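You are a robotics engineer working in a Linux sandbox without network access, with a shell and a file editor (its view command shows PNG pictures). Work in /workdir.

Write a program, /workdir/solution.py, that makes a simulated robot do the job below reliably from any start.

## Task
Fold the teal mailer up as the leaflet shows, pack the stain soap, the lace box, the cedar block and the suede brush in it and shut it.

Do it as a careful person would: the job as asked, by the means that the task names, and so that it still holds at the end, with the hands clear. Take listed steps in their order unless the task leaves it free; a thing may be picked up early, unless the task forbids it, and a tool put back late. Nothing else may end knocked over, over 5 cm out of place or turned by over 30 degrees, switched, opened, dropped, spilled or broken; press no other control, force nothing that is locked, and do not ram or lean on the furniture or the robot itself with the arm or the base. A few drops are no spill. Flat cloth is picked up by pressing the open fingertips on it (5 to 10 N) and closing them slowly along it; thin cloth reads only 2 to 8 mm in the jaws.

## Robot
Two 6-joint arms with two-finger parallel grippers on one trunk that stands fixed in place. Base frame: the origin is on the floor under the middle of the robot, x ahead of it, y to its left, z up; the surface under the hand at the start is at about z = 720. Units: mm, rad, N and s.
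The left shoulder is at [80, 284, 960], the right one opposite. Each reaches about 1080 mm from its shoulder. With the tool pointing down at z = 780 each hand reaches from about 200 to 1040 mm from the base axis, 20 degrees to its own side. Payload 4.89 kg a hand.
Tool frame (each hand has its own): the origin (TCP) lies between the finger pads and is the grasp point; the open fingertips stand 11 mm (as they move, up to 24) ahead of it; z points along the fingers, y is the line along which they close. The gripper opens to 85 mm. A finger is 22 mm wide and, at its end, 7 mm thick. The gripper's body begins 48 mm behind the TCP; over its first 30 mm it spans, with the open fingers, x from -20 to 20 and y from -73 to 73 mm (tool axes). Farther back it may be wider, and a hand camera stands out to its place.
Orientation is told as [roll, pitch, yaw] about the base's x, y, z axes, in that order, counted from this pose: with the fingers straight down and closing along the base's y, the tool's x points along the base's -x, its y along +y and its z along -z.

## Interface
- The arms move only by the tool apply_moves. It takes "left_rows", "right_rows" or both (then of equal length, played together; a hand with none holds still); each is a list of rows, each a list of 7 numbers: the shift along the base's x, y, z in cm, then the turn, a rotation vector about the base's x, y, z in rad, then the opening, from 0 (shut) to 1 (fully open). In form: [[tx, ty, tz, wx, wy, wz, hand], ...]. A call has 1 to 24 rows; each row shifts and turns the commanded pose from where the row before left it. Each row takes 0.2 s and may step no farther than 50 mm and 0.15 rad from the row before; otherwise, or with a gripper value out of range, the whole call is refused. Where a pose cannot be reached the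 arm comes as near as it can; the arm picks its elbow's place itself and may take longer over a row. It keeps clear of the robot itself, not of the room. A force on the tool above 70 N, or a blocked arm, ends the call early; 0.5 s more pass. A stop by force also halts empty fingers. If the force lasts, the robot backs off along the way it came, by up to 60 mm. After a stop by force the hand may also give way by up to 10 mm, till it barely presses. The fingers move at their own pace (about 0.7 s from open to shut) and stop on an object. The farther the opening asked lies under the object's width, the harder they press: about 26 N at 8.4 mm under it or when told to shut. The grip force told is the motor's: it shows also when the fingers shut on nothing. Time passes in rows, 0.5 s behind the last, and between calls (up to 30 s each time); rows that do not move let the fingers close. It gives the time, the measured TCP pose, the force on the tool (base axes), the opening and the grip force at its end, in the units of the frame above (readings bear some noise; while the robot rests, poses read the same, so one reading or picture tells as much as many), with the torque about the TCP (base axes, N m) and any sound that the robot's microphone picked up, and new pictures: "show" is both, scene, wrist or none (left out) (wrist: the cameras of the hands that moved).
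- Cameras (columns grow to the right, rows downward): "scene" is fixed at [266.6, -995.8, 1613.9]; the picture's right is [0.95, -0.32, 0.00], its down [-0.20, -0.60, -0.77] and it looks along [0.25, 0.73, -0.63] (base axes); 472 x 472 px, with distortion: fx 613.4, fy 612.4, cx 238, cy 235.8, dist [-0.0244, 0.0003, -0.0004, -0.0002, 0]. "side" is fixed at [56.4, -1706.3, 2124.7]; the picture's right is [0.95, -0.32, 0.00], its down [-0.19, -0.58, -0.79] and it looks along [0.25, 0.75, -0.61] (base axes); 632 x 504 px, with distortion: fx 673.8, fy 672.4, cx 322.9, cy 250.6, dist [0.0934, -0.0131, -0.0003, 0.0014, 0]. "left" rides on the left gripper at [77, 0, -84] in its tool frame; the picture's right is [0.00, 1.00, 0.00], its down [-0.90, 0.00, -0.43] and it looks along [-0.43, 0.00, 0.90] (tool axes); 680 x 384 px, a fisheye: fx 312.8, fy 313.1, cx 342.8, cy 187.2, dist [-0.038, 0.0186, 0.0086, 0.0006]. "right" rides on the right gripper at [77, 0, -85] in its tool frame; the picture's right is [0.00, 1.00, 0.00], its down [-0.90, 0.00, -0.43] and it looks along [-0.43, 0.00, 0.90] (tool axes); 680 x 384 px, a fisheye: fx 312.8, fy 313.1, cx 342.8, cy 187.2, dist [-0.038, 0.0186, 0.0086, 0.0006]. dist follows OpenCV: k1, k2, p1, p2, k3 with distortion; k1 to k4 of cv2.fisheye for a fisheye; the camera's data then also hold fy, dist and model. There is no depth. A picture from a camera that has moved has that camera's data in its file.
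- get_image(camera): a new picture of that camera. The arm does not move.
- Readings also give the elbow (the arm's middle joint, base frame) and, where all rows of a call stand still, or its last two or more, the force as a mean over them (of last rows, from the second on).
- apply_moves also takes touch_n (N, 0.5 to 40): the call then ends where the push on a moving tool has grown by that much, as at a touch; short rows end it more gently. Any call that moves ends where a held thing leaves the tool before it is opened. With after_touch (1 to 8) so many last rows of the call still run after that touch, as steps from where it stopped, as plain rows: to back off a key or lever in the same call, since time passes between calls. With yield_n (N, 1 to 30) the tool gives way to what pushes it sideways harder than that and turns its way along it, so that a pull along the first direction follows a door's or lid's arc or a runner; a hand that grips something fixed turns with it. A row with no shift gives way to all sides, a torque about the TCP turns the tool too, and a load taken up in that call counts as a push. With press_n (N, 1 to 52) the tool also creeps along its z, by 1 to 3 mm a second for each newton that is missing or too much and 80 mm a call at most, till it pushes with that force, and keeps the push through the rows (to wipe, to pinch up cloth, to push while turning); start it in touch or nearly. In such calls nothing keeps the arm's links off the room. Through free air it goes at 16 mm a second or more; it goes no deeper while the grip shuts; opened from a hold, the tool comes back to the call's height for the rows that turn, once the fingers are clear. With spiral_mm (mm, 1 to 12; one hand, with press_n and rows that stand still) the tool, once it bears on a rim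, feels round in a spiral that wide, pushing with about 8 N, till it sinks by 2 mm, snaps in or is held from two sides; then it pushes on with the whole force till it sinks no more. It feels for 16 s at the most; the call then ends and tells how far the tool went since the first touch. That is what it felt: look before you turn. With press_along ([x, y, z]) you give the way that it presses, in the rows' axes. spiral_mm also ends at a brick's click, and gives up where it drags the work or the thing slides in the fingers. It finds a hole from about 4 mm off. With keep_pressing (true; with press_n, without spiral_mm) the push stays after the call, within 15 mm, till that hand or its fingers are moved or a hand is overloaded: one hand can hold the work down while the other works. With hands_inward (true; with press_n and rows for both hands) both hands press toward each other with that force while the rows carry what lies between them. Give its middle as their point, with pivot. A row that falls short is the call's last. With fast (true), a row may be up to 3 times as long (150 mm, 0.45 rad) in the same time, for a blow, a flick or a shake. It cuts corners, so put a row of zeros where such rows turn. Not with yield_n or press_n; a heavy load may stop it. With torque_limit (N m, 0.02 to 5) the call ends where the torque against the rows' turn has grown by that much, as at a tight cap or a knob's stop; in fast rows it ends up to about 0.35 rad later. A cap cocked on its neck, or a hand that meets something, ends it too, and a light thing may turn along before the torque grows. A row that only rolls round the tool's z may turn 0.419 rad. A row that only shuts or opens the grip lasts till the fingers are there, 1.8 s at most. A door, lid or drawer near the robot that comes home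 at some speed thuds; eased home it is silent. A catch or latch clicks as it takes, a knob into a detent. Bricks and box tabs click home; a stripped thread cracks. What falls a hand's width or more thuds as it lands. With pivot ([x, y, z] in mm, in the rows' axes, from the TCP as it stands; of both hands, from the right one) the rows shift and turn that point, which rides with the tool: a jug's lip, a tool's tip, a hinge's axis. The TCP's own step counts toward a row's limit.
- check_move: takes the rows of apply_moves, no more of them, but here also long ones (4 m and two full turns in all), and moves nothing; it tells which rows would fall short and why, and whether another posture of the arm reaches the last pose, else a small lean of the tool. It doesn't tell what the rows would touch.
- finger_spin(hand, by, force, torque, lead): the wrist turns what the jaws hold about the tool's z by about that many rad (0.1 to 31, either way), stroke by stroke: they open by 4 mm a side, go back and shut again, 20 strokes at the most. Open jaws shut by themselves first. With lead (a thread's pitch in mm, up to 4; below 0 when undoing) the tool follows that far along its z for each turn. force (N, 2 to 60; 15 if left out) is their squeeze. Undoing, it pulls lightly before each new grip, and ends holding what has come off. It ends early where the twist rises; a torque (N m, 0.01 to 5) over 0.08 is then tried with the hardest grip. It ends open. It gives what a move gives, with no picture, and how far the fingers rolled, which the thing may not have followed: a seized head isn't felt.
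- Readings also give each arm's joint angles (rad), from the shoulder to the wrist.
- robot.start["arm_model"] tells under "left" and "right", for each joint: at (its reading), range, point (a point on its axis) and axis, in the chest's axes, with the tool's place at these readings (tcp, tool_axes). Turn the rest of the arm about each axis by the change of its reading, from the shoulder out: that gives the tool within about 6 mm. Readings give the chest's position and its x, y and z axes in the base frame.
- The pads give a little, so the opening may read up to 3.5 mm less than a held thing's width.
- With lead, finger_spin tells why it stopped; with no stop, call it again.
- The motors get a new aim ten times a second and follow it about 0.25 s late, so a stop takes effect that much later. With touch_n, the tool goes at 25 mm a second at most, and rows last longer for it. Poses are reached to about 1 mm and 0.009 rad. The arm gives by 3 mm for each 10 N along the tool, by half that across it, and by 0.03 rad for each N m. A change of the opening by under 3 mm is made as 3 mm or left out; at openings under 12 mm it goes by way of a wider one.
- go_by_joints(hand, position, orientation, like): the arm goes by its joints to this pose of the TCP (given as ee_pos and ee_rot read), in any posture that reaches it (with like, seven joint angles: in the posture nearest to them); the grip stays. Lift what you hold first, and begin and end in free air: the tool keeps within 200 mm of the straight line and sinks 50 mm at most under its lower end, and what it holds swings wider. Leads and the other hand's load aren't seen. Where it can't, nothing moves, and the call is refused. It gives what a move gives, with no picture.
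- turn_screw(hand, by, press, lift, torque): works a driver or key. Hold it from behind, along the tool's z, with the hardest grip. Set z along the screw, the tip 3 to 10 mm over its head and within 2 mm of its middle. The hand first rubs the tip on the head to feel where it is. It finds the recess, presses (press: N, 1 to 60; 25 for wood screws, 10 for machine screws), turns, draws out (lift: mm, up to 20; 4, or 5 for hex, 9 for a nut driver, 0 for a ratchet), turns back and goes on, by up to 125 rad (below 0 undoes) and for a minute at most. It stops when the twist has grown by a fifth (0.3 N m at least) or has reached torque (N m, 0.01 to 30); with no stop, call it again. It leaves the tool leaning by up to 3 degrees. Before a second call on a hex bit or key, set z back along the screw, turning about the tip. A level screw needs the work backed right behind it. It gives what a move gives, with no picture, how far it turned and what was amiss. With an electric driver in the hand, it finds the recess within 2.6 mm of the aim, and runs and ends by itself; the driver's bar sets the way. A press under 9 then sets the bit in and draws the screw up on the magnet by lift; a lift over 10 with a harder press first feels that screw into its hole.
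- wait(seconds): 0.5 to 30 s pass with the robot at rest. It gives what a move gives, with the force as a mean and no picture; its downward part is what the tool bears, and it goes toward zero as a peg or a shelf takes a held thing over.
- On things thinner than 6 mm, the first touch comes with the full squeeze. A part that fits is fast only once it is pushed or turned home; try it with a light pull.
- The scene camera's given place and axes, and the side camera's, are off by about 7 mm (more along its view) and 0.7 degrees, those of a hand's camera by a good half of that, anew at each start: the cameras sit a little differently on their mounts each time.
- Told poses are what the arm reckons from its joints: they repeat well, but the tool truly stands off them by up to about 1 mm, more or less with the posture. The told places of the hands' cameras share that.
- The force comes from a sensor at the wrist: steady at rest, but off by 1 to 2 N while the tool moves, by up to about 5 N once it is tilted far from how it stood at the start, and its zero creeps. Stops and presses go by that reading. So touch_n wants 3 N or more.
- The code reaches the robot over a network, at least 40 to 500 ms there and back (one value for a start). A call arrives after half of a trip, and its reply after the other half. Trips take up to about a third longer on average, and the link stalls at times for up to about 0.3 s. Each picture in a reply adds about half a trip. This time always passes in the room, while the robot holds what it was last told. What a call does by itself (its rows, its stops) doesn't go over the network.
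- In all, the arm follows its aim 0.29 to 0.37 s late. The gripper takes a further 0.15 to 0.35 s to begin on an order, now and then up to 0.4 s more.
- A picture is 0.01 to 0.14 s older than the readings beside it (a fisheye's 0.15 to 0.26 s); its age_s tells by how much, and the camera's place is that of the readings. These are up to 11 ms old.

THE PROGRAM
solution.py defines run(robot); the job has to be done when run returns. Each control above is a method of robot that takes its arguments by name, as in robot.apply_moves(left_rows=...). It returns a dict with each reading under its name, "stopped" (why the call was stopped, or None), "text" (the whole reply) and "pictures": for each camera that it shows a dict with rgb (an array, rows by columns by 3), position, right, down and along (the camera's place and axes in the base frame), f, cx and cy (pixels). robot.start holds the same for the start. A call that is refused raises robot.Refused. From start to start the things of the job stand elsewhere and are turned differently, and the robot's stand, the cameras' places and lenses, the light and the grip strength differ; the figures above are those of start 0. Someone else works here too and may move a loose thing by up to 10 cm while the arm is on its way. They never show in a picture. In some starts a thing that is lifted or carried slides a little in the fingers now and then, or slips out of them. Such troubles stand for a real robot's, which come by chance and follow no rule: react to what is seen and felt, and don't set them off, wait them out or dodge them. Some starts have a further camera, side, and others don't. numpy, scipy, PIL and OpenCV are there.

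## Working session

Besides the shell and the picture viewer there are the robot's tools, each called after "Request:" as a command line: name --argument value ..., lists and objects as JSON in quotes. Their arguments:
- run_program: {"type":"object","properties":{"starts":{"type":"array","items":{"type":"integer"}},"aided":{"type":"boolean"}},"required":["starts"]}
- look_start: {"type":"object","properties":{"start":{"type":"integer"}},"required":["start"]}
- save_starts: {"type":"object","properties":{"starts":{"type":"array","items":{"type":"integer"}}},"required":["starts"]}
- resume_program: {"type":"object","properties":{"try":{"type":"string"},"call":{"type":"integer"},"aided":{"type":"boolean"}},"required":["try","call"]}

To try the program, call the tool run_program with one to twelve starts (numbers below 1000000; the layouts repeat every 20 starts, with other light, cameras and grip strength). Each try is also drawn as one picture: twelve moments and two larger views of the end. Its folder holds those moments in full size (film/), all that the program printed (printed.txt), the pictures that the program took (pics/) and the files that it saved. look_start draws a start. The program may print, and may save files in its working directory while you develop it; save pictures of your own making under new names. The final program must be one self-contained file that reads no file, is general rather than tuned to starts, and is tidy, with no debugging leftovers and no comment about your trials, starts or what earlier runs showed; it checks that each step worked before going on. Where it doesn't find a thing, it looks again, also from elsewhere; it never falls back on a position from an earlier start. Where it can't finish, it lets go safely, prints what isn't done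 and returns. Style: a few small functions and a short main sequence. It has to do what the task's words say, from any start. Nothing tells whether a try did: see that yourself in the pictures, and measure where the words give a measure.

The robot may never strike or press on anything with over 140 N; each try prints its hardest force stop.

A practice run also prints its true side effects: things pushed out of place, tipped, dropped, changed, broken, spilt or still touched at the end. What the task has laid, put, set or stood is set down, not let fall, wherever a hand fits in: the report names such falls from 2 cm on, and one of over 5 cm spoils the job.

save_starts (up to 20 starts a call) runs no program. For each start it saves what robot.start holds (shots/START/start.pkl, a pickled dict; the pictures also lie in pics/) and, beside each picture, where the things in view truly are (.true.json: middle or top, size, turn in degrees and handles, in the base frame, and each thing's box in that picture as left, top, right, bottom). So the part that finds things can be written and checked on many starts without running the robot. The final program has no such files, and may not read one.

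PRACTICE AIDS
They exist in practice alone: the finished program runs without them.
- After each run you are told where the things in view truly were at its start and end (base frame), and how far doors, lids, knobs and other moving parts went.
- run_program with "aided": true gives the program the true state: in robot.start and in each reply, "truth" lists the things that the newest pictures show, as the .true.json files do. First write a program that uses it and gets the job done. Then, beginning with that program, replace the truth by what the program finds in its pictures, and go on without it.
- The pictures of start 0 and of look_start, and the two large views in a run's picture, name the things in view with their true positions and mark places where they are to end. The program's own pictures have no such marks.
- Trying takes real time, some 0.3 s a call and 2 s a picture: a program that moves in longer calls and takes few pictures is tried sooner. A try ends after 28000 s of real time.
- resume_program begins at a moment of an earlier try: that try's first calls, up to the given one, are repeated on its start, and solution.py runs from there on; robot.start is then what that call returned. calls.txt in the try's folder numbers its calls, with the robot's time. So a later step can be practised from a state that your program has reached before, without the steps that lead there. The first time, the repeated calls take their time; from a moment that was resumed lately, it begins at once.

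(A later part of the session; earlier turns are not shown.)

```bash
cd /workdir && sed -n 850,1166p solution.py; cp solution.py final_c.py
```

```text
        """Pinches the tuck flap and turns it over while leaning the lid back."""
        hands, box, lid, tuck = self.hands, self.box, self.lid_angle(), self.folds["tuck"]

        def pinch(lid, tuck, gap=0, radius=16):
            along = lid_axes(lid + tuck)[0]
            tip = LID_HINGE + 119.6 * lid_axes(lid)[0] + radius * along
            position, axes, _ = box.pose(tip, gap, -90, -(lid + tuck) * V)
            swing = turn(box.axes @ np.cross(U, along), 25)
            return box.world(tip) + swing @ (position - box.world(tip)), swing @ axes, gap

        self.hold_wall(RIGHT, above(hands.aim[LEFT], 50), pinch(lid - 3, tuck, OPEN, 90))
        hands.go(LEFT, pinch(lid - 3, tuck, OPEN), pinch(lid - 3, tuck), *[pinch(lid, tuck)] * 2)
        hands.go(LEFT, *[pinch(*key) for key in between((lid, tuck), (-20, 75), (-42, 115))], step=15)
        hands.wait(5)
        hands.go(LEFT, *[pinch(*key) for key in between((-42, 115), (-22, 68))], *[pinch(-22, 68, 30)] * 2,
                 pinch(-22, 68, 30, 80), step=15)
        self.folds["lid"] = -18

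    def fold_flaps(self):
        for side in RIGHT, LEFT:
            self.fold(self.wing, {(side, "wing"): 94}, side)
        self.fold(self.tuck_flap, {"tuck": 66})

    def over(self, place, height, gap):
        """The left hand's pose over a good."""
        return place.pose(height * Z, min(OPEN, gap), -90, self.tilt * U)

    def grip_on(self, good):
        """The frame and the width of the grip on a good: by its sides, or by its ends if those are blocked."""
        place = self.goods[good]
        if not self.hindered:
            return place, GOODS[good].width
        return Frame(place.origin, (place.yaw + 225) % 180 - 135), GOODS[good].length

    def find(self, good, *area):
        """Looks for a good. A brush with its bristles down can be told from the table only from afar."""
        views = self.pictures(LEFT)
        seen = find_good(views, good, *area)
        self.overturned = not seen and good == "suede brush" and self.hands.tip_height(LEFT) > 110
        return find_good(views, "overturned brush", *area) if self.overturned else seen

    def hover(self, good):
        """Brings the open left hand over a good, following it if it has moved."""
        for height in 133, 53, 28, 28, 28:
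            place, span = self.grip_on(good)
            self.tilt = tilt_at(place)
            self.hands.go(LEFT, self.over(place, height, span + 22))
            seen = self.find(good, place.origin, 125)
            if not seen:
                raise Failed(f"the {good} is not where it was")
            self.goods[good] = seen
            still = np.linalg.norm(seen.origin - place.origin) < 5 and span == self.grip_on(good)[1]
            if still and (height < 50 or self.overturned):
                return
        raise Failed(f"the {good} does not lie still")

    def pick(self, good):
        """Feels for the surface beside a good, grips and lifts it. True if that grip will do for packing it."""
        hands, (_, width, squeeze, clearance, _) = self.hands, GOODS[good]
        self.hover(good)
        place, span = self.grip_on(good)
        if not hands.go(LEFT, self.over(place, 8, span + 22), touch_n=6):
            hands.go(LEFT, self.over(place, -30, span + 22), step=2, touch_n=4)
        surface = hands.aim[LEFT][0][2] - self.over(place, 0, span + 22)[0][2]
        if place.origin[2] + surface > BOARD + 6 + abs(self.tilt) / 5:
            self.hindered = not self.hindered
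            raise Failed(f"there is no room for the fingers beside the {good}")
        grip = self.over(place, surface + clearance, span)[:2]
        hands.go(LEFT, (*grip, hands.aim[LEFT][2]), *[(*grip, span - squeeze)] * 4)
        self.gripping, self.hindered = True, False
        hands.go(LEFT, hands.shifted(LEFT, 25 * Z))
        self.missed = not self.holds()
        if self.missed:
            raise Failed(f"the {good} stayed behind")
        return span == width and abs(self.tilt) < 6

    def holds(self):
        """Whether the good that was gripped is still in the fingers."""
        self.gripping = self.gripping and self.hands.read(LEFT, "gripper_force") > 2
        return self.gripping

    def set_down(self, good, pose, depth):
        """Lowers the held good from a pose until it bears, and opens."""
        hands = self.hands
        hands.go(LEFT, pose)
        hands.go(LEFT, above(pose, -depth), step=1, touch_n=3)
        self.gripping = False
        hands.go(LEFT, *[hands.shifted(LEFT, Z, pose[2] + GOODS[good].squeeze + 6)] * 4)

    def park(self, good, height):
        """Lays the held good on the table beside the mailer, carrying it at this height."""
        hands = self.hands
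        place = self.goods[good] = Frame(self.box.world([-205, -40, 17]), 0)
        pose = self.over(place, 0, hands.aim[LEFT][2])
        hands.go(LEFT, hands.shifted(LEFT, (TABLE + height - hands.aim[LEFT][0][2]) * Z))
        hands.go(LEFT, above(pose, TABLE + height - pose[0][2]), step=30)
        self.set_down(good, pose, 25)
        self.withdraw()

    def follow(self):
        """Lets the idle right hand's camera tell whether the mailer has been moved."""
        views = self.pictures(RIGHT)
        box, _, fit = locate(views, self.box, self.folds, self.loose)
        if fit > WELL_SEEN and np.linalg.norm(box.origin - self.box.origin) > 12:
            self.box = box

    def deliver(self, good):
        """Carries the held good over the left wall and sets it down in its place."""
        hands, (_, width, squeeze, clearance, (u, v)) = self.hands, GOODS[good]
        lean, grip = -20 if v > 0 else 12, width - squeeze

        def upright(*tip, gap=grip):
            return self.box.pose(tip, gap, -90)

        def tilted(z, gap=grip):
            up = polar(Z, V, lean)
            base = np.array([u - slid, v + (v > 0) * (4 - z / 4), 3 + z + width / 2 * abs(up[1])])
            return *self.box.pose(base + clearance * up, width, -90, lean * V)[:2], gap

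        def carry(*poses):
            hands.go(LEFT, *poses, step=30)
            if not self.holds():
                raise Failed(f"the {good} slipped out of the fingers")

        self.goods[good] = Frame(self.box.world([-175, -40, 17]), self.box.yaw)
        carry(upright(-175, -40, 42))
        top = Frame(self.box.world([-175, -40, 59 - clearance]), self.box.yaw)
        slid = np.clip(slid_by(*self.pictures(LEFT), good, top), -20, 20)
        self.follow()
        carry(upright(-175, -40, 42), upright(-160, -40, 85), upright(u - slid, -30, 85), tilted(45))
        self.set_down(good, tilted(14), 17)
        self.goods[good] = Frame(self.box.world([u, v, 20]), self.box.yaw)
        hands.go(LEFT, tilted(45, width + 6), upright(u, -30, 85, gap=width + 6))

    def bearing(self, good):
        """Where a good lies from the middle of the mailer, and how it is turned against it."""
        place = self.goods[good]
        return self.box.local(place.origin)[:2], (place.yaw - self.box.yaw + 90) % 180 - 90

    def inside(self, good):
        return all(abs(self.bearing(good)[0]) < [92, 62])

    def by_wall(self, good):
        return all(abs(self.bearing(good)[0] + [116, 0]) < [70, 150])

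    def spot(self, good):
        """The place nearest to its slot where a good, turned as it is, leaves room for the lid's flaps."""
        length, width, *_, slot = GOODS[good]
        extent = abs(turn(Z, self.bearing(good)[1])[:2, :2]) @ [length, width] / 2
        return np.clip(slot, extent - [76, 46], [76, 59] - extent)

    def in_place(self, good):
        return all(abs(self.bearing(good)[0] - self.spot(good)) < [6.5, 9])

    def clear_wall(self):
        """Wipes over the left wall, outwards and inwards, so that a good that lies or leans on it falls flat."""
        hands = self.hands

        def fingers(u, z):
            return self.box.pose([u, -32, z], 20, -90)

        self.hold_wall(RIGHT, fingers(-200, 170), fingers(-74, 130))
        for (u, z), *stroke in ((-74, 64), (-120, 63), (-165, 48)), ((-155, 64), (-75, 64), (-15, 52)):
            hands.go(LEFT, fingers(u, 105))
            if not hands.go(LEFT, fingers(u, z), step=4, touch_n=4):
                hands.go(LEFT, *[fingers(*key) for key in stroke], step=5, touch_n=20)
            hands.go(LEFT, hands.shifted(LEFT, 55 * Z))
        self.look()

    def shove(self, good, goal):
        """Draws a good that lies in or beside the mailer to a place, with the fingertips on its top."""
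        hands, (u, v) = self.hands, self.bearing(good)[0]

        def finger(u, v, z):
            return self.box.pose([u, v, z], 0, -90, np.interp(v, (-30, 27), (10, -20)) * V - 6 * U)

        self.hold_wall(RIGHT, finger(min(u, -20), -30, 140), finger(u, -30, 85))
        if (hands.go(LEFT, finger(u, v - 5 * (v > 0), 50), step=5, touch_n=8)
                or hands.go(LEFT, finger(u, v, 10), step=2, touch_n=4)):
            start, (end, *rest) = hands.aim[LEFT], finger(*goal, 0)
            hands.go(LEFT, start, start, (start[0] + end - finger(u, v, 0)[0], *rest), step=5, press_n=8)
            hands.settle(LEFT)
        hands.go(LEFT, hands.shifted(LEFT, 25 * Z), finger(min(goal[0], -20), -30, 100))
        self.look()

    def pull_clear(self, good):
        """Draws a good on the table away from the mailer, and sideways, which tips over one that stands on edge."""
        (u, v), twist = self.bearing(good)
        self.shove(good, [min(u, -230), v] - np.copysign(35, twist + 45) * polar(V, -U, twist)[:2])
        self.missed = self.hindered = False

    def seek(self, good):
        """Looks for a good in the mailer and, unless it is known to be there, where it was last and on the table."""
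        last, table = np.array([*self.goods[good].origin[:2], TABLE + 20]), np.array([530, 200, TABLE + 20])
        searches = [(self.box.pose([u, -40, 140], OPEN, -90, -10 * V), self.box.world(20 * Z), 100) for u in (-10, 40)]
        if any(abs(self.bearing(good)[0]) > 55):
            searches += [(Frame(spot, -90).pose(height * Z, OPEN), *area) for spot, height, *area in (
                (last - 30 * U, 250, last, 160),
                ([430, 230, TABLE], 380, table, 400), ([540, 330, TABLE], 380, table, 400))]
        self.stand_aside(RIGHT, self.box.origin[1])
        for pose, *area in searches:
            with suppress(Failed):
                self.hands.go(LEFT, pose)
            seen = self.find(good, *area)
            if seen:
                self.goods[good] = seen
                return

    def fetch(self, good):
        """Picks a good up. One that could only be taken awkwardly is laid down and taken anew."""
        self.stand_aside(RIGHT, self.box.origin[1])
        self.hands.go(LEFT, self.box.pose([-200, -60, 170], OPEN, -90))
        for _ in range(3):
            if self.pick(good):
                return
            self.park(good, 64)
        raise Failed(f"there is no good grip on the {good}")

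    def pack(self, good):
        """Puts a good into the mailer, till it is seen to lie in its place."""
        clearing = False
        for _ in range(12):
            if self.in_place(good):
                return
            clearing = self.by_wall(good) and not clearing
            try:
                if clearing:
                    self.clear_wall()
                elif self.inside(good):
                    self.shove(good, self.spot(good))
                elif self.by_wall(good) or self.missed and abs(self.bearing(good)[0][0] + 200) < 100:
                    self.pull_clear(good)
                else:
                    self.fetch(good)
                    self.deliver(good)
            except Failed as trouble:
                print(f"pack: {trouble}")
                if self.holds():
                    self.park(good, 110)
                self.look()
            self.seek(good)
        if not self.inside(good):
            raise Failed(f"the {good} cannot be packed")

    def shut_lid(self):
        """Guides the lid down with one finger on its top and one on the tuck flap, then presses it home."""
        hands, box, start = self.hands, self.box, self.lid_angle()

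        def behind(lid, lean):
            edge = LID_HINGE + 119.6 * lid_axes(lid)[0] - 15 * U
            return box.pose(edge + 2 * V - 24 * lid_axes(max(lid, -lean))[0], OPEN, -90, lean * V, V)

        def corner(lid, tuck, front):
            along, inside = lid_axes(lid)
            down, within = lid_axes(lid + tuck)
            edge = LID_HINGE + 119.6 * along - 15 * U
            rear, fore = edge - 35 * along - 1.5 * inside, edge + front * down - 1.5 * within
            across = rear - fore
            slope = np.degrees(np.arctan2(across[2], across[1]))
            return box.pose((rear + fore) / 2, np.linalg.norm(across), -90, -slope * V)

        def top(z):
            return box.pose([-15, -35, z], 50, -90, pad=V)

        self.hold_wall(RIGHT, above(hands.aim[LEFT], 50), above(behind(start, 5), 130))
        hands.go(LEFT, above(behind(start - 10, 5), 70), behind(start - 10, 5),
                 *[behind(a, np.interp(a, (-20, 10, 38), (5, 12, 22))) for a in np.linspace(start, 38, 9)],
                 corner(48, 40, 40), step=20)
        keys = (49, 60, 39), (50, 80, 38), (52, 100, 34), *[(a, 118, 28) for a in (55, 60, 65, 70)], (75, 110, 22)
        hands.go(LEFT, *[corner(*key) for key in keys], top(88), top(88), top(66), step=5)
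        hands.push(LEFT, hands.force(LEFT), (-Z, 15))
        self.folds["tuck"] = 90
        hands.go(LEFT, top(160))

    def press_home(self):
        """Feels whether the lid lies flush with the walls, and presses on it till it does."""
        # The shut mailer looks the same turned round, but its front is still the side near the robot.
        hands, over = self.hands, Frame(self.box.origin, self.box.yaw % 180 - 180).pose([0, -42, 95], 0, -90)
        hands.go(LEFT, above(over, 60))
        for newtons in 20, 30, 0:
            hands.go(LEFT, over)
            zero = hands.force(LEFT)
            hands.go(LEFT, above(over, -45), step=3, touch_n=3)
            if hands.tip_height(LEFT) < 65:
                return self.withdraw()
            hands.push(LEFT, zero, (-Z, newtons))
        raise Failed("something keeps the lid from going home")

    def shut(self):
        """Puts right any good or wing that the packing has disturbed, and shuts the lid."""
        for good in GOODS:
            self.seek(good)
            self.pack(good)
        self.look((LEFT, "wing"), (RIGHT, "wing"))
        for side in NAME:
            if self.folds[side, "wing"] < 85:
                self.fold(self.wing, {(side, "wing"): 94}, side)
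        self.fold(self.shut_lid, {"lid": 90})
        self.press_home()


def run(robot):
    job = Job(robot)
    steps = [("find the things", job.survey),
             ("fold the tray", job.fold_tray),
             ("fold the lid's flaps", job.fold_flaps),
             *[(f"pack the {good}", partial(job.pack, good)) for good in GOODS],
             ("shut the lid", job.shut)]
    for done, (_, step) in enumerate(steps):
        try:
            step()
        except (Failed, robot.Refused) as trouble:
            print(f"Stopped: {trouble}. Not done: {', '.join(name for name, _ in steps[done:])}.")
            with suppress(robot.Refused):
                job.withdraw()
            return
    print("The mailer is folded, packed and shut.")
```

Request:
run_program --starts '[420,421,422,424,427,429,432,435,438,445,451,457]' --aided false

```text
start 420: the program ran to its end; ended at 845 s after 457 calls; force stops 0; side effects: none; picture: runs/071_start420/film.png
truly, at the start (base frame, mm): teal mailer middle [518.0, -115.0, 721.0], turned -133.0 degrees; stain soap middle [448.0, 166.0, 738.0], turned -85.0 degrees; teal mailer inside top [521.0, -117.0, 723.0], turned -133.0 degrees; lace box middle [522.0, 176.0, 737.0], turned -91.0 degrees; cedar block middle [596.0, 170.0, 737.0], turned -85.0 degrees; suede brush middle [670.0, 180.0, 737.0], turned -91.0 degrees; teal mailer left back ear middle [667.0, -85.0, 721.0], turned to 0.0 degrees (shut 90.0, open 0.0); goods board middle [559.0, 173.0, 724.0], turned -88.0 degrees; teal mailer left lid wing middle [725.0, -157.0, 721.0], turned to 0.0 degrees (shut 90.0, open 0.0); teal mailer back wall middle [585.0, -176.0, 721.0], turned to -0.0 degrees (shut 90.0, open 0.0); teal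 mailer lid middle [651.0, -236.0, 721.0], turned to 0.0 degrees (shut 90.0, open 0.0); teal mailer left outer wall middle [605.0, -21.0, 721.0], turned to 0.0 degrees (shut 90.0, open 0.0); leaflet middle [917.0, -105.0, 853.0], turned -78.0 degrees; teal mailer left wall top middle [626.0, 3.0, 721.0], turned to 0.0 degrees (shut 90.0, open 0.0); teal mailer tuck flap middle [713.0, -294.0, 721.0], turned to -0.0 degrees (shut 90.0, open 0.0); teal mailer left inner wall middle [648.0, 26.0, 721.0], turned to 0.0 degrees (shut 90.0, open 0.0)
truly, at the end (base frame, mm): teal mailer middle [553.0, -206.0, 721.0], turned -91.0 degrees; stain soap middle [578.0, -244.0, 732.0], turned -90.0 degrees; teal mailer inside top [557.0, -206.0, 723.0], turned -91.0 degrees; lace box middle [525.0, -244.0, 731.0], turned -91.0 degrees; cedar block middle [524.0, -170.0, 731.0], turned -91.0 degrees; suede brush middle [583.0, -168.0, 731.0], turned -90.0 degrees; teal mailer lid middle [553.0, -206.0, 777.0], turned to 91.3 degrees (shut 90.0, open 0.0); teal mailer front wall middle [491.0, -205.0, 750.0], turned to 89.3 degrees (shut 90.0, open 0.0); teal mailer tuck flap middle [494.0, -205.0, 749.0], turned to 88.2 degrees (shut 90.0, open 0.0); teal mailer right wall top middle [551.0, -301.0, 779.0], turned to 91.1 degrees (shut 90.0, open 0.0); teal mailer left wall top middle [554.0, -111.0, 779.0], turned to 90.8 degrees (shut 90.0, open 0.0); teal mailer right lid wing middle [552.0, -291.0, 756.0], turned to 96.1 degrees (shut 90.0, open 0.0); teal mailer left lid wing middle [554.0, -120.0, 756.0], turned to 93.5 degrees (shut 90.0, open 0.0); teal mailer right front ear middle [517.0, -301.0, 750.0], turned to 89.5 degrees (shut 90.0, open 0.0); teal mailer left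 front ear middle [520.0, -111.0, 750.0], turned to 89.5 degrees (shut 90.0, open 0.0); teal mailer right inner wall middle [551.0, -298.0, 751.0], turned to 88.2 degrees (shut 90.0, open 0.0)
truly, parts that move: teal mailer left back ear turns from 90 (shut) to 0 (open) degrees: 0 at the start, -5.5 to 156.1 on the way, 89.5 at the end; teal mailer left lid wing turns from 90 (shut) to 0 (open) degrees: 0 at the start, 0 to 165.3 on the way, 93.5 at the end; teal mailer back wall turns from 90 (shut) to 0 (open) degrees: -0 at the start, -0 to 138.2 on the way, 91.3 at the end; teal mailer lid turns from 90 (shut) to 0 (open) degrees: 0 at the start, -37.5 to 91.3 on the way, 91.3 at the end; teal mailer left outer wall turns from 90 (shut) to 0 (open) degrees: 0 at the start, 0 to 90.4 on the way, 89.5 at the end; teal mailer left wall top turns from 90 (shut) to 0 (open) degrees: 0 at the start, -0.4 to 92.2 on the way, 90.8 at the end; teal mailer tuck flap turns from 90 (shut) to 0 (open) degrees: -0 at the start, -0 to 113.9 on the way, 88.2 at the end; teal mailer left inner wall turns from 90 (shut) to 0 (open) degrees: 0 at the start, 0 to 126.6 on the way, 88.5 at the end
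The mailer is folded, packed and shut.

start 421: the program ran to its end; ended at 791 s after 457 calls; force stops 2, the hardest at 70 N; side effects: none; picture: runs/071_start421/film.png
truly, at the start (base frame, mm): teal mailer middle [377.0, -123.0, 721.0], turned -70.0 degrees; stain soap middle [516.0, 216.0, 738.0], turned 37.0 degrees; teal mailer inside top [381.0, -122.0, 723.0], turned -70.0 degrees; lace box middle [468.0, 272.0, 737.0], turned 31.0 degrees; cedar block middle [432.0, 338.0, 737.0], turned 37.0 degrees; suede brush middle [384.0, 394.0, 737.0], turned 31.0 degrees; teal mailer lid middle [546.0, -61.0, 721.0], turned to -0.0 degrees (shut 90.0, open 0.0); teal mailer tuck flap middle [626.0, -32.0, 721.0], turned to -0.0 degrees (shut 90.0, open 0.0); teal mailer left lid wing middle [510.0, 41.0, 721.0], turned to 0.0 degrees (shut 90.0, open 0.0); teal mailer back wall middle [463.0, -92.0, 721.0], turned to -0.0 degrees (shut 90.0, open 0.0); teal mailer right lid wing middle [585.0, -162.0, 721.0], turned to 0.0 degrees (shut 90.0, open 0.0); teal mailer left back ear middle [419.0, 22.0, 721.0], turned to 0.0 degrees (shut 90.0, open 0.0); goods board middle [450.0, 305.0, 724.0], turned 34.0 degrees; teal mailer right back ear middle [504.0, -207.0, 721.0], turned to 0.0 degrees (shut 90.0, open 0.0); leaflet middle [809.0, -153.0, 853.0], turned -92.0 degrees; teal mailer left outer wall middle [333.0, -4.0, 721.0], turned to 0.0 degrees (shut 90.0, open 0.0)
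truly, at the end (base frame, mm): teal mailer middle [487.0, -160.0, 721.0], turned -91.0 degrees; stain soap middle [517.0, -194.0, 732.0], turned -91.0 degrees; teal mailer inside top [491.0, -160.0, 723.0], turned -91.0 degrees; lace box middle [458.0, -196.0, 731.0], turned -93.0 degrees; cedar block middle [459.0, -121.0, 731.0], turned -91.0 degrees; suede brush middle [518.0, -119.0, 731.0], turned -91.0 degrees; teal mailer lid middle [487.0, -160.0, 777.0], turned to 91.3 degrees (shut 90.0, open 0.0); teal mailer front wall middle [425.0, -159.0, 750.0], turned to 89.3 degrees (shut 90.0, open 0.0); teal mailer tuck flap middle [428.0, -159.0, 749.0], turned to 88.2 degrees (shut 90.0, open 0.0); teal mailer left wall top middle [488.0, -64.0, 779.0], turned to 90.8 degrees (shut 90.0, open 0.0); teal mailer right wall top middle [485.0, -255.0, 780.0], turned to 87.3 degrees (shut 90.0, open 0.0); teal mailer left lid wing middle [488.0, -74.0, 756.0], turned to 93.7 degrees (shut 90.0, open 0.0); teal mailer right lid wing middle [485.0, -244.0, 756.0], turned to 96.1 degrees (shut 90.0, open 0.0); teal mailer left front ear middle [454.0, -64.0, 750.0], turned to 89.5 degrees (shut 90.0, open 0.0); teal mailer right front ear middle [451.0, -254.0, 750.0], turned to 89.5 degrees (shut 90.0, open 0.0); teal mailer left inner wall middle [488.0, -68.0, 751.0], turned to 88.5 degrees (shut 90.0, open 0.0)
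truly, parts that move: teal mailer lid turns from 90 (shut) to 0 (open) degrees: -0 at the start, -36.3 to 91.3 on the way, 91.3 at the end; teal mailer tuck flap turns from 90 (shut) to 0 (open) degrees: -0 at the start, -0 to 113.2 on the way, 88.2 at the end; teal mailer left lid wing turns from 90 (shut) to 0 (open) degrees: 0 at the start, 0 to 166.4 on the way, 93.7 at the end; teal mailer back wall turns from 90 (shut) to 0 (open) degrees: -0 at the start, -0 to 138.4 on the way, 91.3 at the end; teal mailer right lid wing turns from 90 (shut) to 0 (open) degrees: 0 at the start, 0 to 169.9 on the way, 96.1 at the end; teal mailer left back ear turns from 90 (shut) to 0 (open) degrees: 0 at the start, -5.9 to 156.8 on the way, 89.5 at the end; teal mailer right back ear turns from 90 (shut) to 0 (open) degrees: 0 at the start, -5.9 to 157.7 on the way, 89.6 at the end; teal mailer left outer wall turns from 90 (shut) to 0 (open) degrees: 0 at the start, 0 to 90.4 on the way, 89.5 at the end
The mailer is folded, packed and shut.

start 422: the program ran to its end; ended at 954 s after 489 calls; force stops 2, the hardest at 70 N; side effects: none; picture: runs/071_start422/film.png
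truly, at the start (base frame, mm): teal mailer middle [335.0, -191.0, 721.0], turned -124.0 degrees; stain soap middle [435.0, 159.0, 738.0], turned 39.0 degrees; teal mailer inside top [338.0, -194.0, 723.0], turned -124.0 degrees; lace box middle [385.0, 214.0, 737.0], turned 33.0 degrees; cedar block middle [348.0, 279.0, 737.0], turned 39.0 degrees; suede brush middle [298.0, 334.0, 737.0], turned 33.0 degrees; leaflet middle [758.0, -92.0, 853.0], turned -103.0 degrees; teal mailer left back ear middle [477.0, -139.0, 721.0], turned to 0.0 degrees (shut 90.0, open 0.0); teal mailer left lid wing middle [546.0, -202.0, 721.0], turned to 0.0 degrees (shut 90.0, open 0.0); teal mailer left inner wall middle [442.0, -32.0, 721.0], turned to 0.0 degrees (shut 90.0, open 0.0); teal mailer left wall top middle [424.0, -58.0, 721.0], turned to 0.0 degrees (shut 90.0, open 0.0); teal mailer left outer wall middle [406.0, -85.0, 721.0], turned to 0.0 degrees (shut 90.0, open 0.0); teal mailer back wall middle [410.0, -242.0, 721.0], turned to -0.0 degrees (shut 90.0, open 0.0); teal mailer lid middle [484.0, -291.0, 721.0], turned to 0.0 degrees (shut 90.0, open 0.0); teal mailer left front ear middle [329.0, -40.0, 721.0], turned to -0.0 degrees (shut 90.0, open 0.0); teal mailer tuck flap middle [555.0, -338.0, 721.0], turned to -0.0 degrees (shut 90.0, open 0.0)
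truly, at the end (base frame, mm): teal mailer middle [490.0, -213.0, 721.0], turned -91.0 degrees; stain soap middle [523.0, -250.0, 732.0], turned -91.0 degrees; teal mailer inside top [494.0, -213.0, 723.0], turned -91.0 degrees; lace box middle [465.0, -249.0, 731.0], turned -92.0 degrees; cedar block middle [465.0, -173.0, 731.0], turned -92.0 degrees; suede brush middle [526.0, -174.0, 731.0], turned -92.0 degrees; teal mailer lid middle [490.0, -213.0, 777.0], turned to 91.3 degrees (shut 90.0, open 0.0); teal mailer front wall middle [428.0, -212.0, 750.0], turned to 89.3 degrees (shut 90.0, open 0.0); teal mailer tuck flap middle [431.0, -212.0, 749.0], turned to 88.3 degrees (shut 90.0, open 0.0); teal mailer right wall top middle [489.0, -308.0, 780.0], turned to 89.9 degrees (shut 90.0, open 0.0); teal mailer left wall top middle [490.0, -118.0, 780.0], turned to 89.8 degrees (shut 90.0, open 0.0); teal mailer right lid wing middle [489.0, -297.0, 756.0], turned to 96.9 degrees (shut 90.0, open 0.0); teal mailer left lid wing middle [490.0, -128.0, 756.0], turned to 95.4 degrees (shut 90.0, open 0.0); teal mailer right front ear middle [454.0, -308.0, 750.0], turned to 89.5 degrees (shut 90.0, open 0.0); teal mailer left front ear middle [456.0, -118.0, 750.0], turned to 89.5 degrees (shut 90.0, open 0.0); teal mailer right inner wall middle [489.0, -304.0, 751.0], turned to 89.4 degrees (shut 90.0, open 0.0)
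truly, parts that move: teal mailer left back ear turns from 90 (shut) to 0 (open) degrees: 0 at the start, -5.8 to 158 on the way, 89.5 at the end; teal mailer left lid wing turns from 90 (shut) to 0 (open) degrees: 0 at the start, -0.5 to 168.7 on the way, 95.4 at the end; teal mailer left inner wall turns from 90 (shut) to 0 (open) degrees: 0 at the start, 0 to 129.5 on the way, 89.5 at the end; teal mailer left wall top turns from 90 (shut) to 0 (open) degrees: 0 at the start, -0.4 to 91.3 on the way, 89.8 at the end; teal mailer left outer wall turns from 90 (shut) to 0 (open) degrees: 0 at the start, 0 to 90.4 on the way, 89.5 at the end; teal mailer back wall turns from 90 (shut) to 0 (open) degrees: -0 at the start, -0 to 138.3 on the way, 91.2 at the end; teal mailer lid turns from 90 (shut) to 0 (open) degrees: 0 at the start, -36.8 to 91.3 on the way, 91.3 at the end; teal mailer left front ear turns from 90 (shut) to 0 (open) degrees: -0 at the start, -0 to 158.8 on the way, 89.5 at the end
front_wall: the panel slipped off the fingers
The mailer is folded, packed and shut.

start 424: the program ran to its end; ended at 830 s after 467 calls; force stops 0; side effects: none; picture: runs/071_start424/film.png
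truly, at the start (base frame, mm): teal mailer middle [430.0, -71.0, 721.0], turned -84.0 degrees; stain soap middle [700.0, 313.0, 738.0], turned 115.0 degrees; teal mailer inside top [434.0, -71.0, 723.0], turned -84.0 degrees; lace box middle [635.0, 278.0, 737.0], turned 109.0 degrees; cedar block middle [563.0, 258.0, 737.0], turned 115.0 degrees; suede brush middle [498.0, 222.0, 737.0], turned 109.0 degrees; teal mailer back wall middle [520.0, -61.0, 721.0], turned to -0.0 degrees (shut 90.0, open 0.0); teal mailer lid middle [609.0, -52.0, 721.0], turned to 0.0 degrees (shut 90.0, open 0.0); teal mailer right lid wing middle [622.0, -160.0, 721.0], turned to 0.0 degrees (shut 90.0, open 0.0); teal mailer right back ear middle [532.0, -183.0, 721.0], turned to 0.0 degrees (shut 90.0, open 0.0); teal mailer left lid wing middle [598.0, 56.0, 721.0], turned to 0.0 degrees (shut 90.0, open 0.0); teal mailer left back ear middle [506.0, 60.0, 721.0], turned to 0.0 degrees (shut 90.0, open 0.0); teal mailer tuck flap middle [693.0, -43.0, 721.0], turned to -0.0 degrees (shut 90.0, open 0.0); teal mailer right outer wall middle [444.0, -198.0, 721.0], turned to 0.0 degrees (shut 90.0, open 0.0); teal mailer left outer wall middle [417.0, 56.0, 721.0], turned to 0.0 degrees (shut 90.0, open 0.0); teal mailer right wall top middle [447.0, -230.0, 721.0], turned to 0.0 degrees (shut 90.0, open 0.0)
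truly, at the end (base frame, mm): teal mailer middle [549.0, -150.0, 721.0], turned -91.0 degrees; stain soap middle [579.0, -187.0, 732.0], turned 89.0 degrees; teal mailer inside top [553.0, -150.0, 723.0], turned -91.0 degrees; lace box middle [520.0, -187.0, 731.0], turned 88.0 degrees; cedar block middle [521.0, -113.0, 731.0], turned 89.0 degrees; suede brush middle [580.0, -111.0, 731.0], turned 89.0 degrees; teal mailer lid middle [550.0, -150.0, 777.0], turned to 91.4 degrees (shut 90.0, open 0.0); teal mailer front wall middle [487.0, -149.0, 750.0], turned to 89.3 degrees (shut 90.0, open 0.0); teal mailer tuck flap middle [490.0, -149.0, 749.0], turned to 88.2 degrees (shut 90.0, open 0.0); teal mailer right wall top middle [548.0, -245.0, 780.0], turned to 90.2 degrees (shut 90.0, open 0.0); teal mailer left wall top middle [550.0, -55.0, 779.0], turned to 90.7 degrees (shut 90.0, open 0.0); teal mailer right lid wing middle [548.0, -234.0, 756.0], turned to 96.4 degrees (shut 90.0, open 0.0); teal mailer left lid wing middle [550.0, -64.0, 756.0], turned to 94.5 degrees (shut 90.0, open 0.0); teal mailer right front ear middle [513.0, -244.0, 750.0], turned to 89.5 degrees (shut 90.0, open 0.0); teal mailer left front ear middle [516.0, -54.0, 750.0], turned to 89.5 degrees (shut 90.0, open 0.0); teal mailer right inner wall middle [548.0, -241.0, 751.0], turned to 89.1 degrees (shut 90.0, open 0.0)
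truly, parts that move: teal mailer back wall turns from 90 (shut) to 0 (open) degrees: -0 at the start, -0 to 138.4 on the way, 91.3 at the end; teal mailer lid turns from 90 (shut) to 0 (open) degrees: 0 at the start, -36.1 to 91.4 on the way, 91.4 at the end; teal mailer right lid wing turns from 90 (shut) to 0 (open) degrees: 0 at the start, 0 to 168.7 on the way, 96.4 at the end; teal mailer right back ear turns from 90 (shut) to 0 (open) degrees: 0 at the start, -5.8 to 155.5 on the way, 89.5 at the end; teal mailer left lid wing turns from 90 (shut) to 0 (open) degrees: 0 at the start, 0 to 166.3 on the way, 94.5 at the end; teal mailer left back ear turns from 90 (shut) to 0 (open) degrees: 0 at the start, -5.8 to 155.8 on the way, 89.5 at the end; teal mailer tuck flap turns from 90 (shut) to 0 (open) degrees: -0 at the start, -0 to 112.7 on the way, 88.2 at the end; teal mailer right outer wall turns from 90 (shut) to 0 (open) degrees: 0 at the start, 0 to 90.5 on the way, 89.5 at the end
The mailer is folded, packed and shut.

start 427: the program ran to its end; ended at 825 s after 492 calls; force stops 0; side effects: none; picture: runs/071_start427/film.png
truly, at the start (base frame, mm): teal mailer middle [464.0, 8.0, 721.0], turned -87.0 degrees; stain soap middle [722.0, 366.0, 738.0], turned 76.0 degrees; teal mailer inside top [468.0, 9.0, 723.0], turned -87.0 degrees; lace box middle [649.0, 380.0, 737.0], turned 70.0 degrees; cedar block middle [580.0, 409.0, 737.0], turned 76.0 degrees; suede brush middle [507.0, 423.0, 737.0], turned 70.0 degrees; teal mailer back wall middle [555.0, 13.0, 721.0], turned to -0.0 degrees (shut 90.0, open 0.0); teal mailer lid middle [643.0, 18.0, 721.0], turned to -0.0 degrees (shut 90.0, open 0.0); teal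 mailer right back ear middle [560.0, -109.0, 721.0], turned to 0.0 degrees (shut 90.0, open 0.0); teal mailer left back ear middle [546.0, 135.0, 721.0], turned to 0.0 degrees (shut 90.0, open 0.0); teal mailer right lid wing middle [651.0, -90.0, 721.0], turned to 0.0 degrees (shut 90.0, open 0.0); teal mailer left lid wing middle [638.0, 127.0, 721.0], turned to 0.0 degrees (shut 90.0, open 0.0); teal mailer right outer wall middle [471.0, -119.0, 721.0], turned to 0.0 degrees (shut 90.0, open 0.0); teal mailer left outer wall middle [457.0, 136.0, 721.0], turned to 0.0 degrees (shut 90.0, open 0.0); teal mailer tuck flap middle [728.0, 23.0, 721.0], turned to -0.0 degrees (shut 90.0, open 0.0); teal mailer right wall top middle [473.0, -151.0, 721.0], turned to 0.0 degrees (shut 90.0, open 0.0)
truly, at the end (base frame, mm): teal mailer middle [548.0, -82.0, 721.0], turned -91.0 degrees; stain soap middle [578.0, -119.0, 732.0], turned 88.0 degrees; teal mailer inside top [552.0, -82.0, 723.0], turned -91.0 degrees; lace box middle [520.0, -117.0, 731.0], turned 88.0 degrees; cedar block middle [522.0, -43.0, 731.0], turned 88.0 degrees; suede brush middle [580.0, -41.0, 731.0], turned 88.0 degrees; teal mailer lid middle [549.0, -82.0, 777.0], turned to 91.4 degrees (shut 90.0, open 0.0); teal mailer front wall middle [486.0, -81.0, 750.0], turned to 89.3 degrees (shut 90.0, open 0.0); teal mailer tuck flap middle [489.0, -81.0, 749.0], turned to 88.2 degrees (shut 90.0, open 0.0); teal mailer right wall top middle [546.0, -177.0, 780.0], turned to 89.7 degrees (shut 90.0, open 0.0); teal mailer left wall top middle [550.0, 13.0, 780.0], turned to 90.4 degrees (shut 90.0, open 0.0); teal mailer right lid wing middle [547.0, -167.0, 756.0], turned to 94.5 degrees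 (shut 90.0, open 0.0); teal mailer left lid wing middle [550.0, 3.0, 756.0], turned to 95.0 degrees (shut 90.0, open 0.0); teal mailer right front ear middle [512.0, -177.0, 750.0], turned to 89.5 degrees (shut 90.0, open 0.0); teal mailer left front ear middle [516.0, 14.0, 750.0], turned to 89.5 degrees (shut 90.0, open 0.0); teal mailer right inner wall middle [546.0, -174.0, 751.0], turned to 89.6 degrees (shut 90.0, open 0.0)
truly, parts that move: teal mailer back wall turns from 90 (shut) to 0 (open) degrees: -0 at the start, -0.1 to 137.8 on the way, 91.3 at the end; teal mailer lid turns from 90 (shut) to 0 (open) degrees: -0 at the start, -37.4 to 91.4 on the way, 91.4 at the end; teal mailer right back ear turns from 90 (shut) to 0 (open) degrees: 0 at the start, -5 to 158.4 on the way, 89.6 at the end; teal mailer left back ear turns from 90 (shut) to 0 (open) degrees: 0 at the start, -5 to 157.3 on the way, 89.5 at the end; teal mailer right lid wing turns from 90 (shut) to 0 (open) degrees: 0 at the start, 0 to 167.5 on the way, 94.5 at the end; teal mailer left lid wing turns from 90 (shut) to 0 (open) degrees: 0 at the start, 0 to 168.5 on the way, 95 at the end; teal mailer right outer wall turns from 90 (shut) to 0 (open) degrees: 0 at the start, 0 to 90.6 on the way, 89.5 at the end; teal mailer left outer wall turns from 90 (shut) to 0 (open) degrees: 0 at the start, 0 to 90.6 on the way, 89.5 at the end
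pack: the suede brush slipped out of the fingers
The mailer is folded, packed and shut.

start 429: the program ran to its end; ended at 906 s after 466 calls; force stops 0; side effects: none; picture: runs/071_start429/film.png
truly, at the start (base frame, mm): teal mailer middle [347.0, -114.0, 721.0], turned -76.0 degrees; stain soap middle [332.0, 294.0, 738.0], turned -105.0 degrees; teal mailer inside top [351.0, -113.0, 723.0], turned -76.0 degrees; lace box middle [405.0, 278.0, 737.0], turned -111.0 degrees; cedar block middle [472.0, 247.0, 737.0], turned -105.0 degrees; suede brush middle [545.0, 232.0, 737.0], turned -111.0 degrees; leaflet middle [757.0, -22.0, 853.0], turned -82.0 degrees; teal mailer tuck flap middle [604.0, -51.0, 721.0], turned to -0.0 degrees (shut 90.0, open 0.0); teal mailer lid middle [522.0, -71.0, 721.0], turned to -0.0 degrees (shut 90.0, open 0.0); teal mailer right lid wing middle [549.0, -176.0, 721.0], turned to 0.0 degrees (shut 90.0, open 0.0); teal mailer left lid wing middle [497.0, 34.0, 721.0], turned to 0.0 degrees (shut 90.0, open 0.0); teal mailer back wall middle [436.0, -92.0, 721.0], turned to -0.0 degrees (shut 90.0, open 0.0); teal mailer right back ear middle [463.0, -211.0, 721.0], turned to 0.0 degrees (shut 90.0, open 0.0); goods board middle [438.0, 263.0, 724.0], turned -108.0 degrees; teal mailer left back ear middle [405.0, 26.0, 721.0], turned to 0.0 degrees (shut 90.0, open 0.0); teal mailer right outer wall middle [378.0, -238.0, 721.0], turned to 0.0 degrees (shut 90.0, open 0.0)
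truly, at the end (base frame, mm): teal mailer middle [482.0, -151.0, 721.0], turned -91.0 degrees; teal mailer inside top [486.0, -151.0, 723.0], turned -91.0 degrees; lace box middle [455.0, -187.0, 731.0], turned -91.0 degrees; cedar block middle [454.0, -112.0, 731.0], turned -92.0 degrees; suede brush middle [517.0, -116.0, 731.0], turned -91.0 degrees; teal mailer lid middle [483.0, -151.0, 777.0], turned to 91.3 degrees (shut 90.0, open 0.0); teal mailer front wall middle [420.0, -150.0, 750.0], turned to 89.3 degrees (shut 90.0, open 0.0); teal mailer tuck flap middle [423.0, -150.0, 749.0], turned to 88.3 degrees (shut 90.0, open 0.0); teal mailer right wall top middle [480.0, -246.0, 780.0], turned to 87.0 degrees (shut 90.0, open 0.0); teal mailer left wall top middle [484.0, -56.0, 779.0], turned to 92.2 degrees (shut 90.0, open 0.0); teal mailer right lid wing middle [481.0, -236.0, 756.0], turned to 94.6 degrees (shut 90.0, open 0.0); teal mailer left lid wing middle [484.0, -66.0, 756.0], turned to 95.3 degrees (shut 90.0, open 0.0); teal mailer right front ear middle [446.0, -245.0, 750.0], turned to 89.5 degrees (shut 90.0, open 0.0); teal mailer left front ear middle [449.0, -55.0, 750.0], turned to 89.5 degrees (shut 90.0, open 0.0); teal mailer right inner wall middle [480.0, -242.0, 751.0], turned to 92.3 degrees (shut 90.0, open 0.0); teal mailer left inner wall middle [484.0, -59.0, 751.0], turned to 87.1 degrees (shut 90.0, open 0.0)
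truly, parts that move: teal mailer tuck flap turns from 90 (shut) to 0 (open) degrees: -0 at the start, -0 to 112 on the way, 88.3 at the end; teal mailer lid turns from 90 (shut) to 0 (open) degrees: -0 at the start, -34.8 to 91.3 on the way, 91.3 at the end; teal mailer right lid wing turns from 90 (shut) to 0 (open) degrees: 0 at the start, 0 to 167.2 on the way, 94.6 at the end; teal mailer left lid wing turns from 90 (shut) to 0 (open) degrees: 0 at the start, 0 to 169.2 on the way, 95.3 at the end; teal mailer back wall turns from 90 (shut) to 0 (open) degrees: -0 at the start, -0 to 137.1 on the way, 91.3 at the end; teal mailer right back ear turns from 90 (shut) to 0 (open) degrees: 0 at the start, -3.9 to 157 on the way, 89.6 at the end; teal mailer left back ear turns from 90 (shut) to 0 (open) degrees: 0 at the start, -3.9 to 158.9 on the way, 89.5 at the end; teal mailer right outer wall turns from 90 (shut) to 0 (open) degrees: 0 at the start, 0 to 90.5 on the way, 89.5 at the end
The mailer is folded, packed and shut.

start 432: the program ran to its end; ended at 927 s after 513 calls; force stops 0; side effects: none; picture: runs/071_start432/film.png
truly, at the start (base frame, mm): teal mailer middle [397.0, -54.0, 721.0], turned -118.0 degrees; stain soap middle [408.0, 275.0, 738.0], turned -77.0 degrees; teal mailer inside top [401.0, -56.0, 723.0], turned -118.0 degrees; lace box middle [479.0, 297.0, 737.0], turned -83.0 degrees; cedar block middle [553.0, 302.0, 737.0], turned -77.0 degrees; suede brush middle [624.0, 323.0, 737.0], turned -83.0 degrees; teal mailer left back ear middle [533.0, 13.0, 721.0], turned to 0.0 degrees (shut 90.0, open 0.0); teal mailer left lid wing middle [608.0, -42.0, 721.0], turned to 0.0 degrees (shut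 90.0, open 0.0); teal mailer back wall middle [478.0, -96.0, 721.0], turned to -0.0 degrees (shut 90.0, open 0.0); teal mailer lid middle [556.0, -137.0, 721.0], turned to -0.0 degrees (shut 90.0, open 0.0); teal mailer left outer wall middle [456.0, 59.0, 721.0], turned to 0.0 degrees (shut 90.0, open 0.0); teal mailer left wall top middle [471.0, 87.0, 721.0], turned to 0.0 degrees (shut 90.0, open 0.0); teal mailer left inner wall middle [486.0, 116.0, 721.0], turned to 0.0 degrees (shut 90.0, open 0.0); leaflet middle [806.0, -69.0, 853.0], turned -88.0 degrees; teal mailer tuck flap middle [632.0, -177.0, 721.0], turned to -0.0 degrees (shut 90.0, open 0.0); teal mailer left front ear middle [375.0, 96.0, 721.0], turned to -0.0 degrees (shut 90.0, open 0.0)
truly, at the end (base frame, mm): teal mailer middle [502.0, -89.0, 721.0], turned -92.0 degrees; stain soap middle [536.0, -128.0, 732.0], turned -91.0 degrees; teal mailer inside top [506.0, -89.0, 723.0], turned -92.0 degrees; lace box middle [476.0, -124.0, 731.0], turned -95.0 degrees; cedar block middle [477.0, -53.0, 731.0], turned -92.0 degrees; suede brush middle [538.0, -54.0, 731.0], turned -91.0 degrees; teal mailer lid middle [503.0, -89.0, 777.0], turned to 91.3 degrees (shut 90.0, open 0.0); teal mailer front wall middle [440.0, -87.0, 750.0], turned to 89.3 degrees (shut 90.0, open 0.0); teal mailer tuck flap middle [443.0, -87.0, 749.0], turned to 88.2 degrees (shut 90.0, open 0.0); teal mailer left wall top middle [505.0, 6.0, 779.0], turned to 92.6 degrees (shut 90.0, open 0.0); teal mailer right wall top middle [499.0, -184.0, 780.0], turned to 90.3 degrees (shut 90.0, open 0.0); teal mailer left lid wing middle [504.0, -4.0, 756.0], turned to 95.6 degrees (shut 90.0, open 0.0); teal mailer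 right lid wing middle [500.0, -174.0, 756.0], turned to 95.6 degrees (shut 90.0, open 0.0); teal mailer left front ear middle [470.0, 7.0, 750.0], turned to 89.5 degrees (shut 90.0, open 0.0); teal mailer right front ear middle [465.0, -183.0, 750.0], turned to 89.5 degrees (shut 90.0, open 0.0); teal mailer right inner wall middle [499.0, -180.0, 751.0], turned to 89.0 degrees (shut 90.0, open 0.0)
truly, parts that move: teal mailer left back ear turns from 90 (shut) to 0 (open) degrees: 0 at the start, -3.9 to 156.2 on the way, 89.5 at the end; teal mailer left lid wing turns from 90 (shut) to 0 (open) degrees: 0 at the start, -1.5 to 168.2 on the way, 95.6 at the end; teal mailer back wall turns from 90 (shut) to 0 (open) degrees: -0 at the start, -0.1 to 137.1 on the way, 91.3 at the end; teal mailer lid turns from 90 (shut) to 0 (open) degrees: -0 at the start, -35.6 to 91.3 on the way, 91.3 at the end; teal mailer left outer wall turns from 90 (shut) to 0 (open) degrees: 0 at the start, 0 to 90.5 on the way, 89.5 at the end; teal mailer left wall top turns from 90 (shut) to 0 (open) degrees: 0 at the start, -0.4 to 94.1 on the way, 92.6 at the end; teal mailer left inner wall turns from 90 (shut) to 0 (open) degrees: 0 at the start, 0 to 128.5 on the way, 86.7 at the end; teal mailer tuck flap turns from 90 (shut) to 0 (open) degrees: -0 at the start, -0 to 112.9 on the way, 88.2 at the end
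pack: the suede brush stayed behind
The mailer is folded, packed and shut.

start 435: the program ran to its end; ended at 782 s after 457 calls; force stops 0; side effects: none; picture: runs/071_start435/film.png
truly, at the start (base frame, mm): teal mailer middle [406.0, -113.0, 721.0], turned 147.0 degrees; stain soap middle [584.0, 260.0, 738.0], turned 122.0 degrees; teal mailer inside top [403.0, -117.0, 723.0], turned 147.0 degrees; lace box middle [523.0, 217.0, 737.0], turned 116.0 degrees; cedar block middle [454.0, 188.0, 737.0], turned 122.0 degrees; suede brush middle [394.0, 145.0, 737.0], turned 116.0 degrees; teal mailer left front ear middle [557.0, -106.0, 721.0], turned to -0.0 degrees (shut 90.0, open 0.0); teal mailer left outer wall middle [512.0, -183.0, 721.0], turned to 0.0 degrees (shut 90.0, open 0.0); teal mailer left wall top middle [539.0, -201.0, 721.0], turned to 0.0 degrees (shut 90.0, open 0.0); teal mailer left inner wall middle [566.0, -218.0, 721.0], turned to 0.0 degrees (shut 90.0, open 0.0); teal mailer left back ear middle [459.0, -255.0, 721.0], turned to 0.0 degrees (shut 90.0, open 0.0); teal mailer front wall middle [455.0, -38.0, 721.0], turned to 0.0 degrees (shut 90.0, open 0.0); leaflet middle [804.0, -110.0, 853.0], turned -89.0 degrees; teal mailer back wall middle [356.0, -189.0, 721.0], turned to -0.0 degrees (shut 90.0, open 0.0); teal mailer left lid wing middle [397.0, -324.0, 721.0], turned to 0.0 degrees (shut 90.0, open 0.0); teal mailer right front ear middle [352.0, 28.0, 721.0], turned to -0.0 degrees (shut 90.0, open 0.0)
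truly, at the end (base frame, mm): teal mailer middle [493.0, -227.0, 721.0], turned -92.0 degrees; stain soap middle [521.0, -264.0, 732.0], turned 87.0 degrees; teal mailer inside top [497.0, -227.0, 723.0], turned -92.0 degrees; lace box middle [467.0, -264.0, 731.0], turned 88.0 degrees; cedar block middle [469.0, -189.0, 731.0], turned 88.0 degrees; suede brush middle [528.0, -188.0, 731.0], turned 88.0 degrees; teal mailer lid middle [494.0, -227.0, 777.0], turned to 91.3 degrees (shut 90.0, open 0.0); teal mailer front wall middle [432.0, -224.0, 750.0], turned to 89.3 degrees (shut 90.0, open 0.0); teal mailer tuck flap middle [435.0, -225.0, 749.0], turned to 88.2 degrees (shut 90.0, open 0.0); teal mailer left wall top middle [497.0, -131.0, 780.0], turned to 89.5 degrees (shut 90.0, open 0.0); teal mailer right wall top middle [490.0, -322.0, 779.0], turned to 91.3 degrees (shut 90.0, open 0.0); teal mailer left lid wing middle [497.0, -141.0, 756.0], turned to 94.1 degrees (shut 90.0, open 0.0); teal mailer right lid wing middle [491.0, -311.0, 756.0], turned to 96.9 degrees (shut 90.0, open 0.0); teal mailer left front ear middle [462.0, -130.0, 750.0], turned to 89.5 degrees (shut 90.0, open 0.0); teal mailer right front ear middle [456.0, -320.0, 750.0], turned to 89.5 degrees (shut 90.0, open 0.0); teal mailer left inner wall middle [497.0, -135.0, 751.0], turned to 89.8 degrees (shut 90.0, open 0.0)
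truly, parts that move: teal mailer left front ear turns from 90 (shut) to 0 (open) degrees: -0 at the start, -1.5 to 158.3 on the way, 89.5 at the end; teal mailer left outer wall turns from 90 (shut) to 0 (open) degrees: 0 at the start, 0 to 90.4 on the way, 89.5 at the end; teal mailer left wall top turns from 90 (shut) to 0 (open) degrees: 0 at the start, -0.4 to 91 on the way, 89.5 at the end; teal mailer left inner wall turns from 90 (shut) to 0 (open) degrees: 0 at the start, 0 to 128.2 on the way, 89.8 at the end; teal mailer left back ear turns from 90 (shut) to 0 (open) degrees: 0 at the start, -5.4 to 156.9 on the way, 89.5 at the end; teal mailer front wall turns from 90 (shut) to 0 (open) degrees: 0 at the start, 0 to 135 on the way, 89.3 at the end; teal mailer back wall turns from 90 (shut) to 0 (open) degrees: -0 at the start, -0 to 138.1 on the way, 91.3 at the end; teal mailer left lid wing turns from 90 (shut) to 0 (open) degrees: 0 at the start, -1 to 165.3 on the way, 94.1 at the end
The mailer is folded, packed and shut.

start 438: the program ran to its end; ended at 749 s after 440 calls; force stops 0; side effects: none; picture: runs/071_start438/film.png
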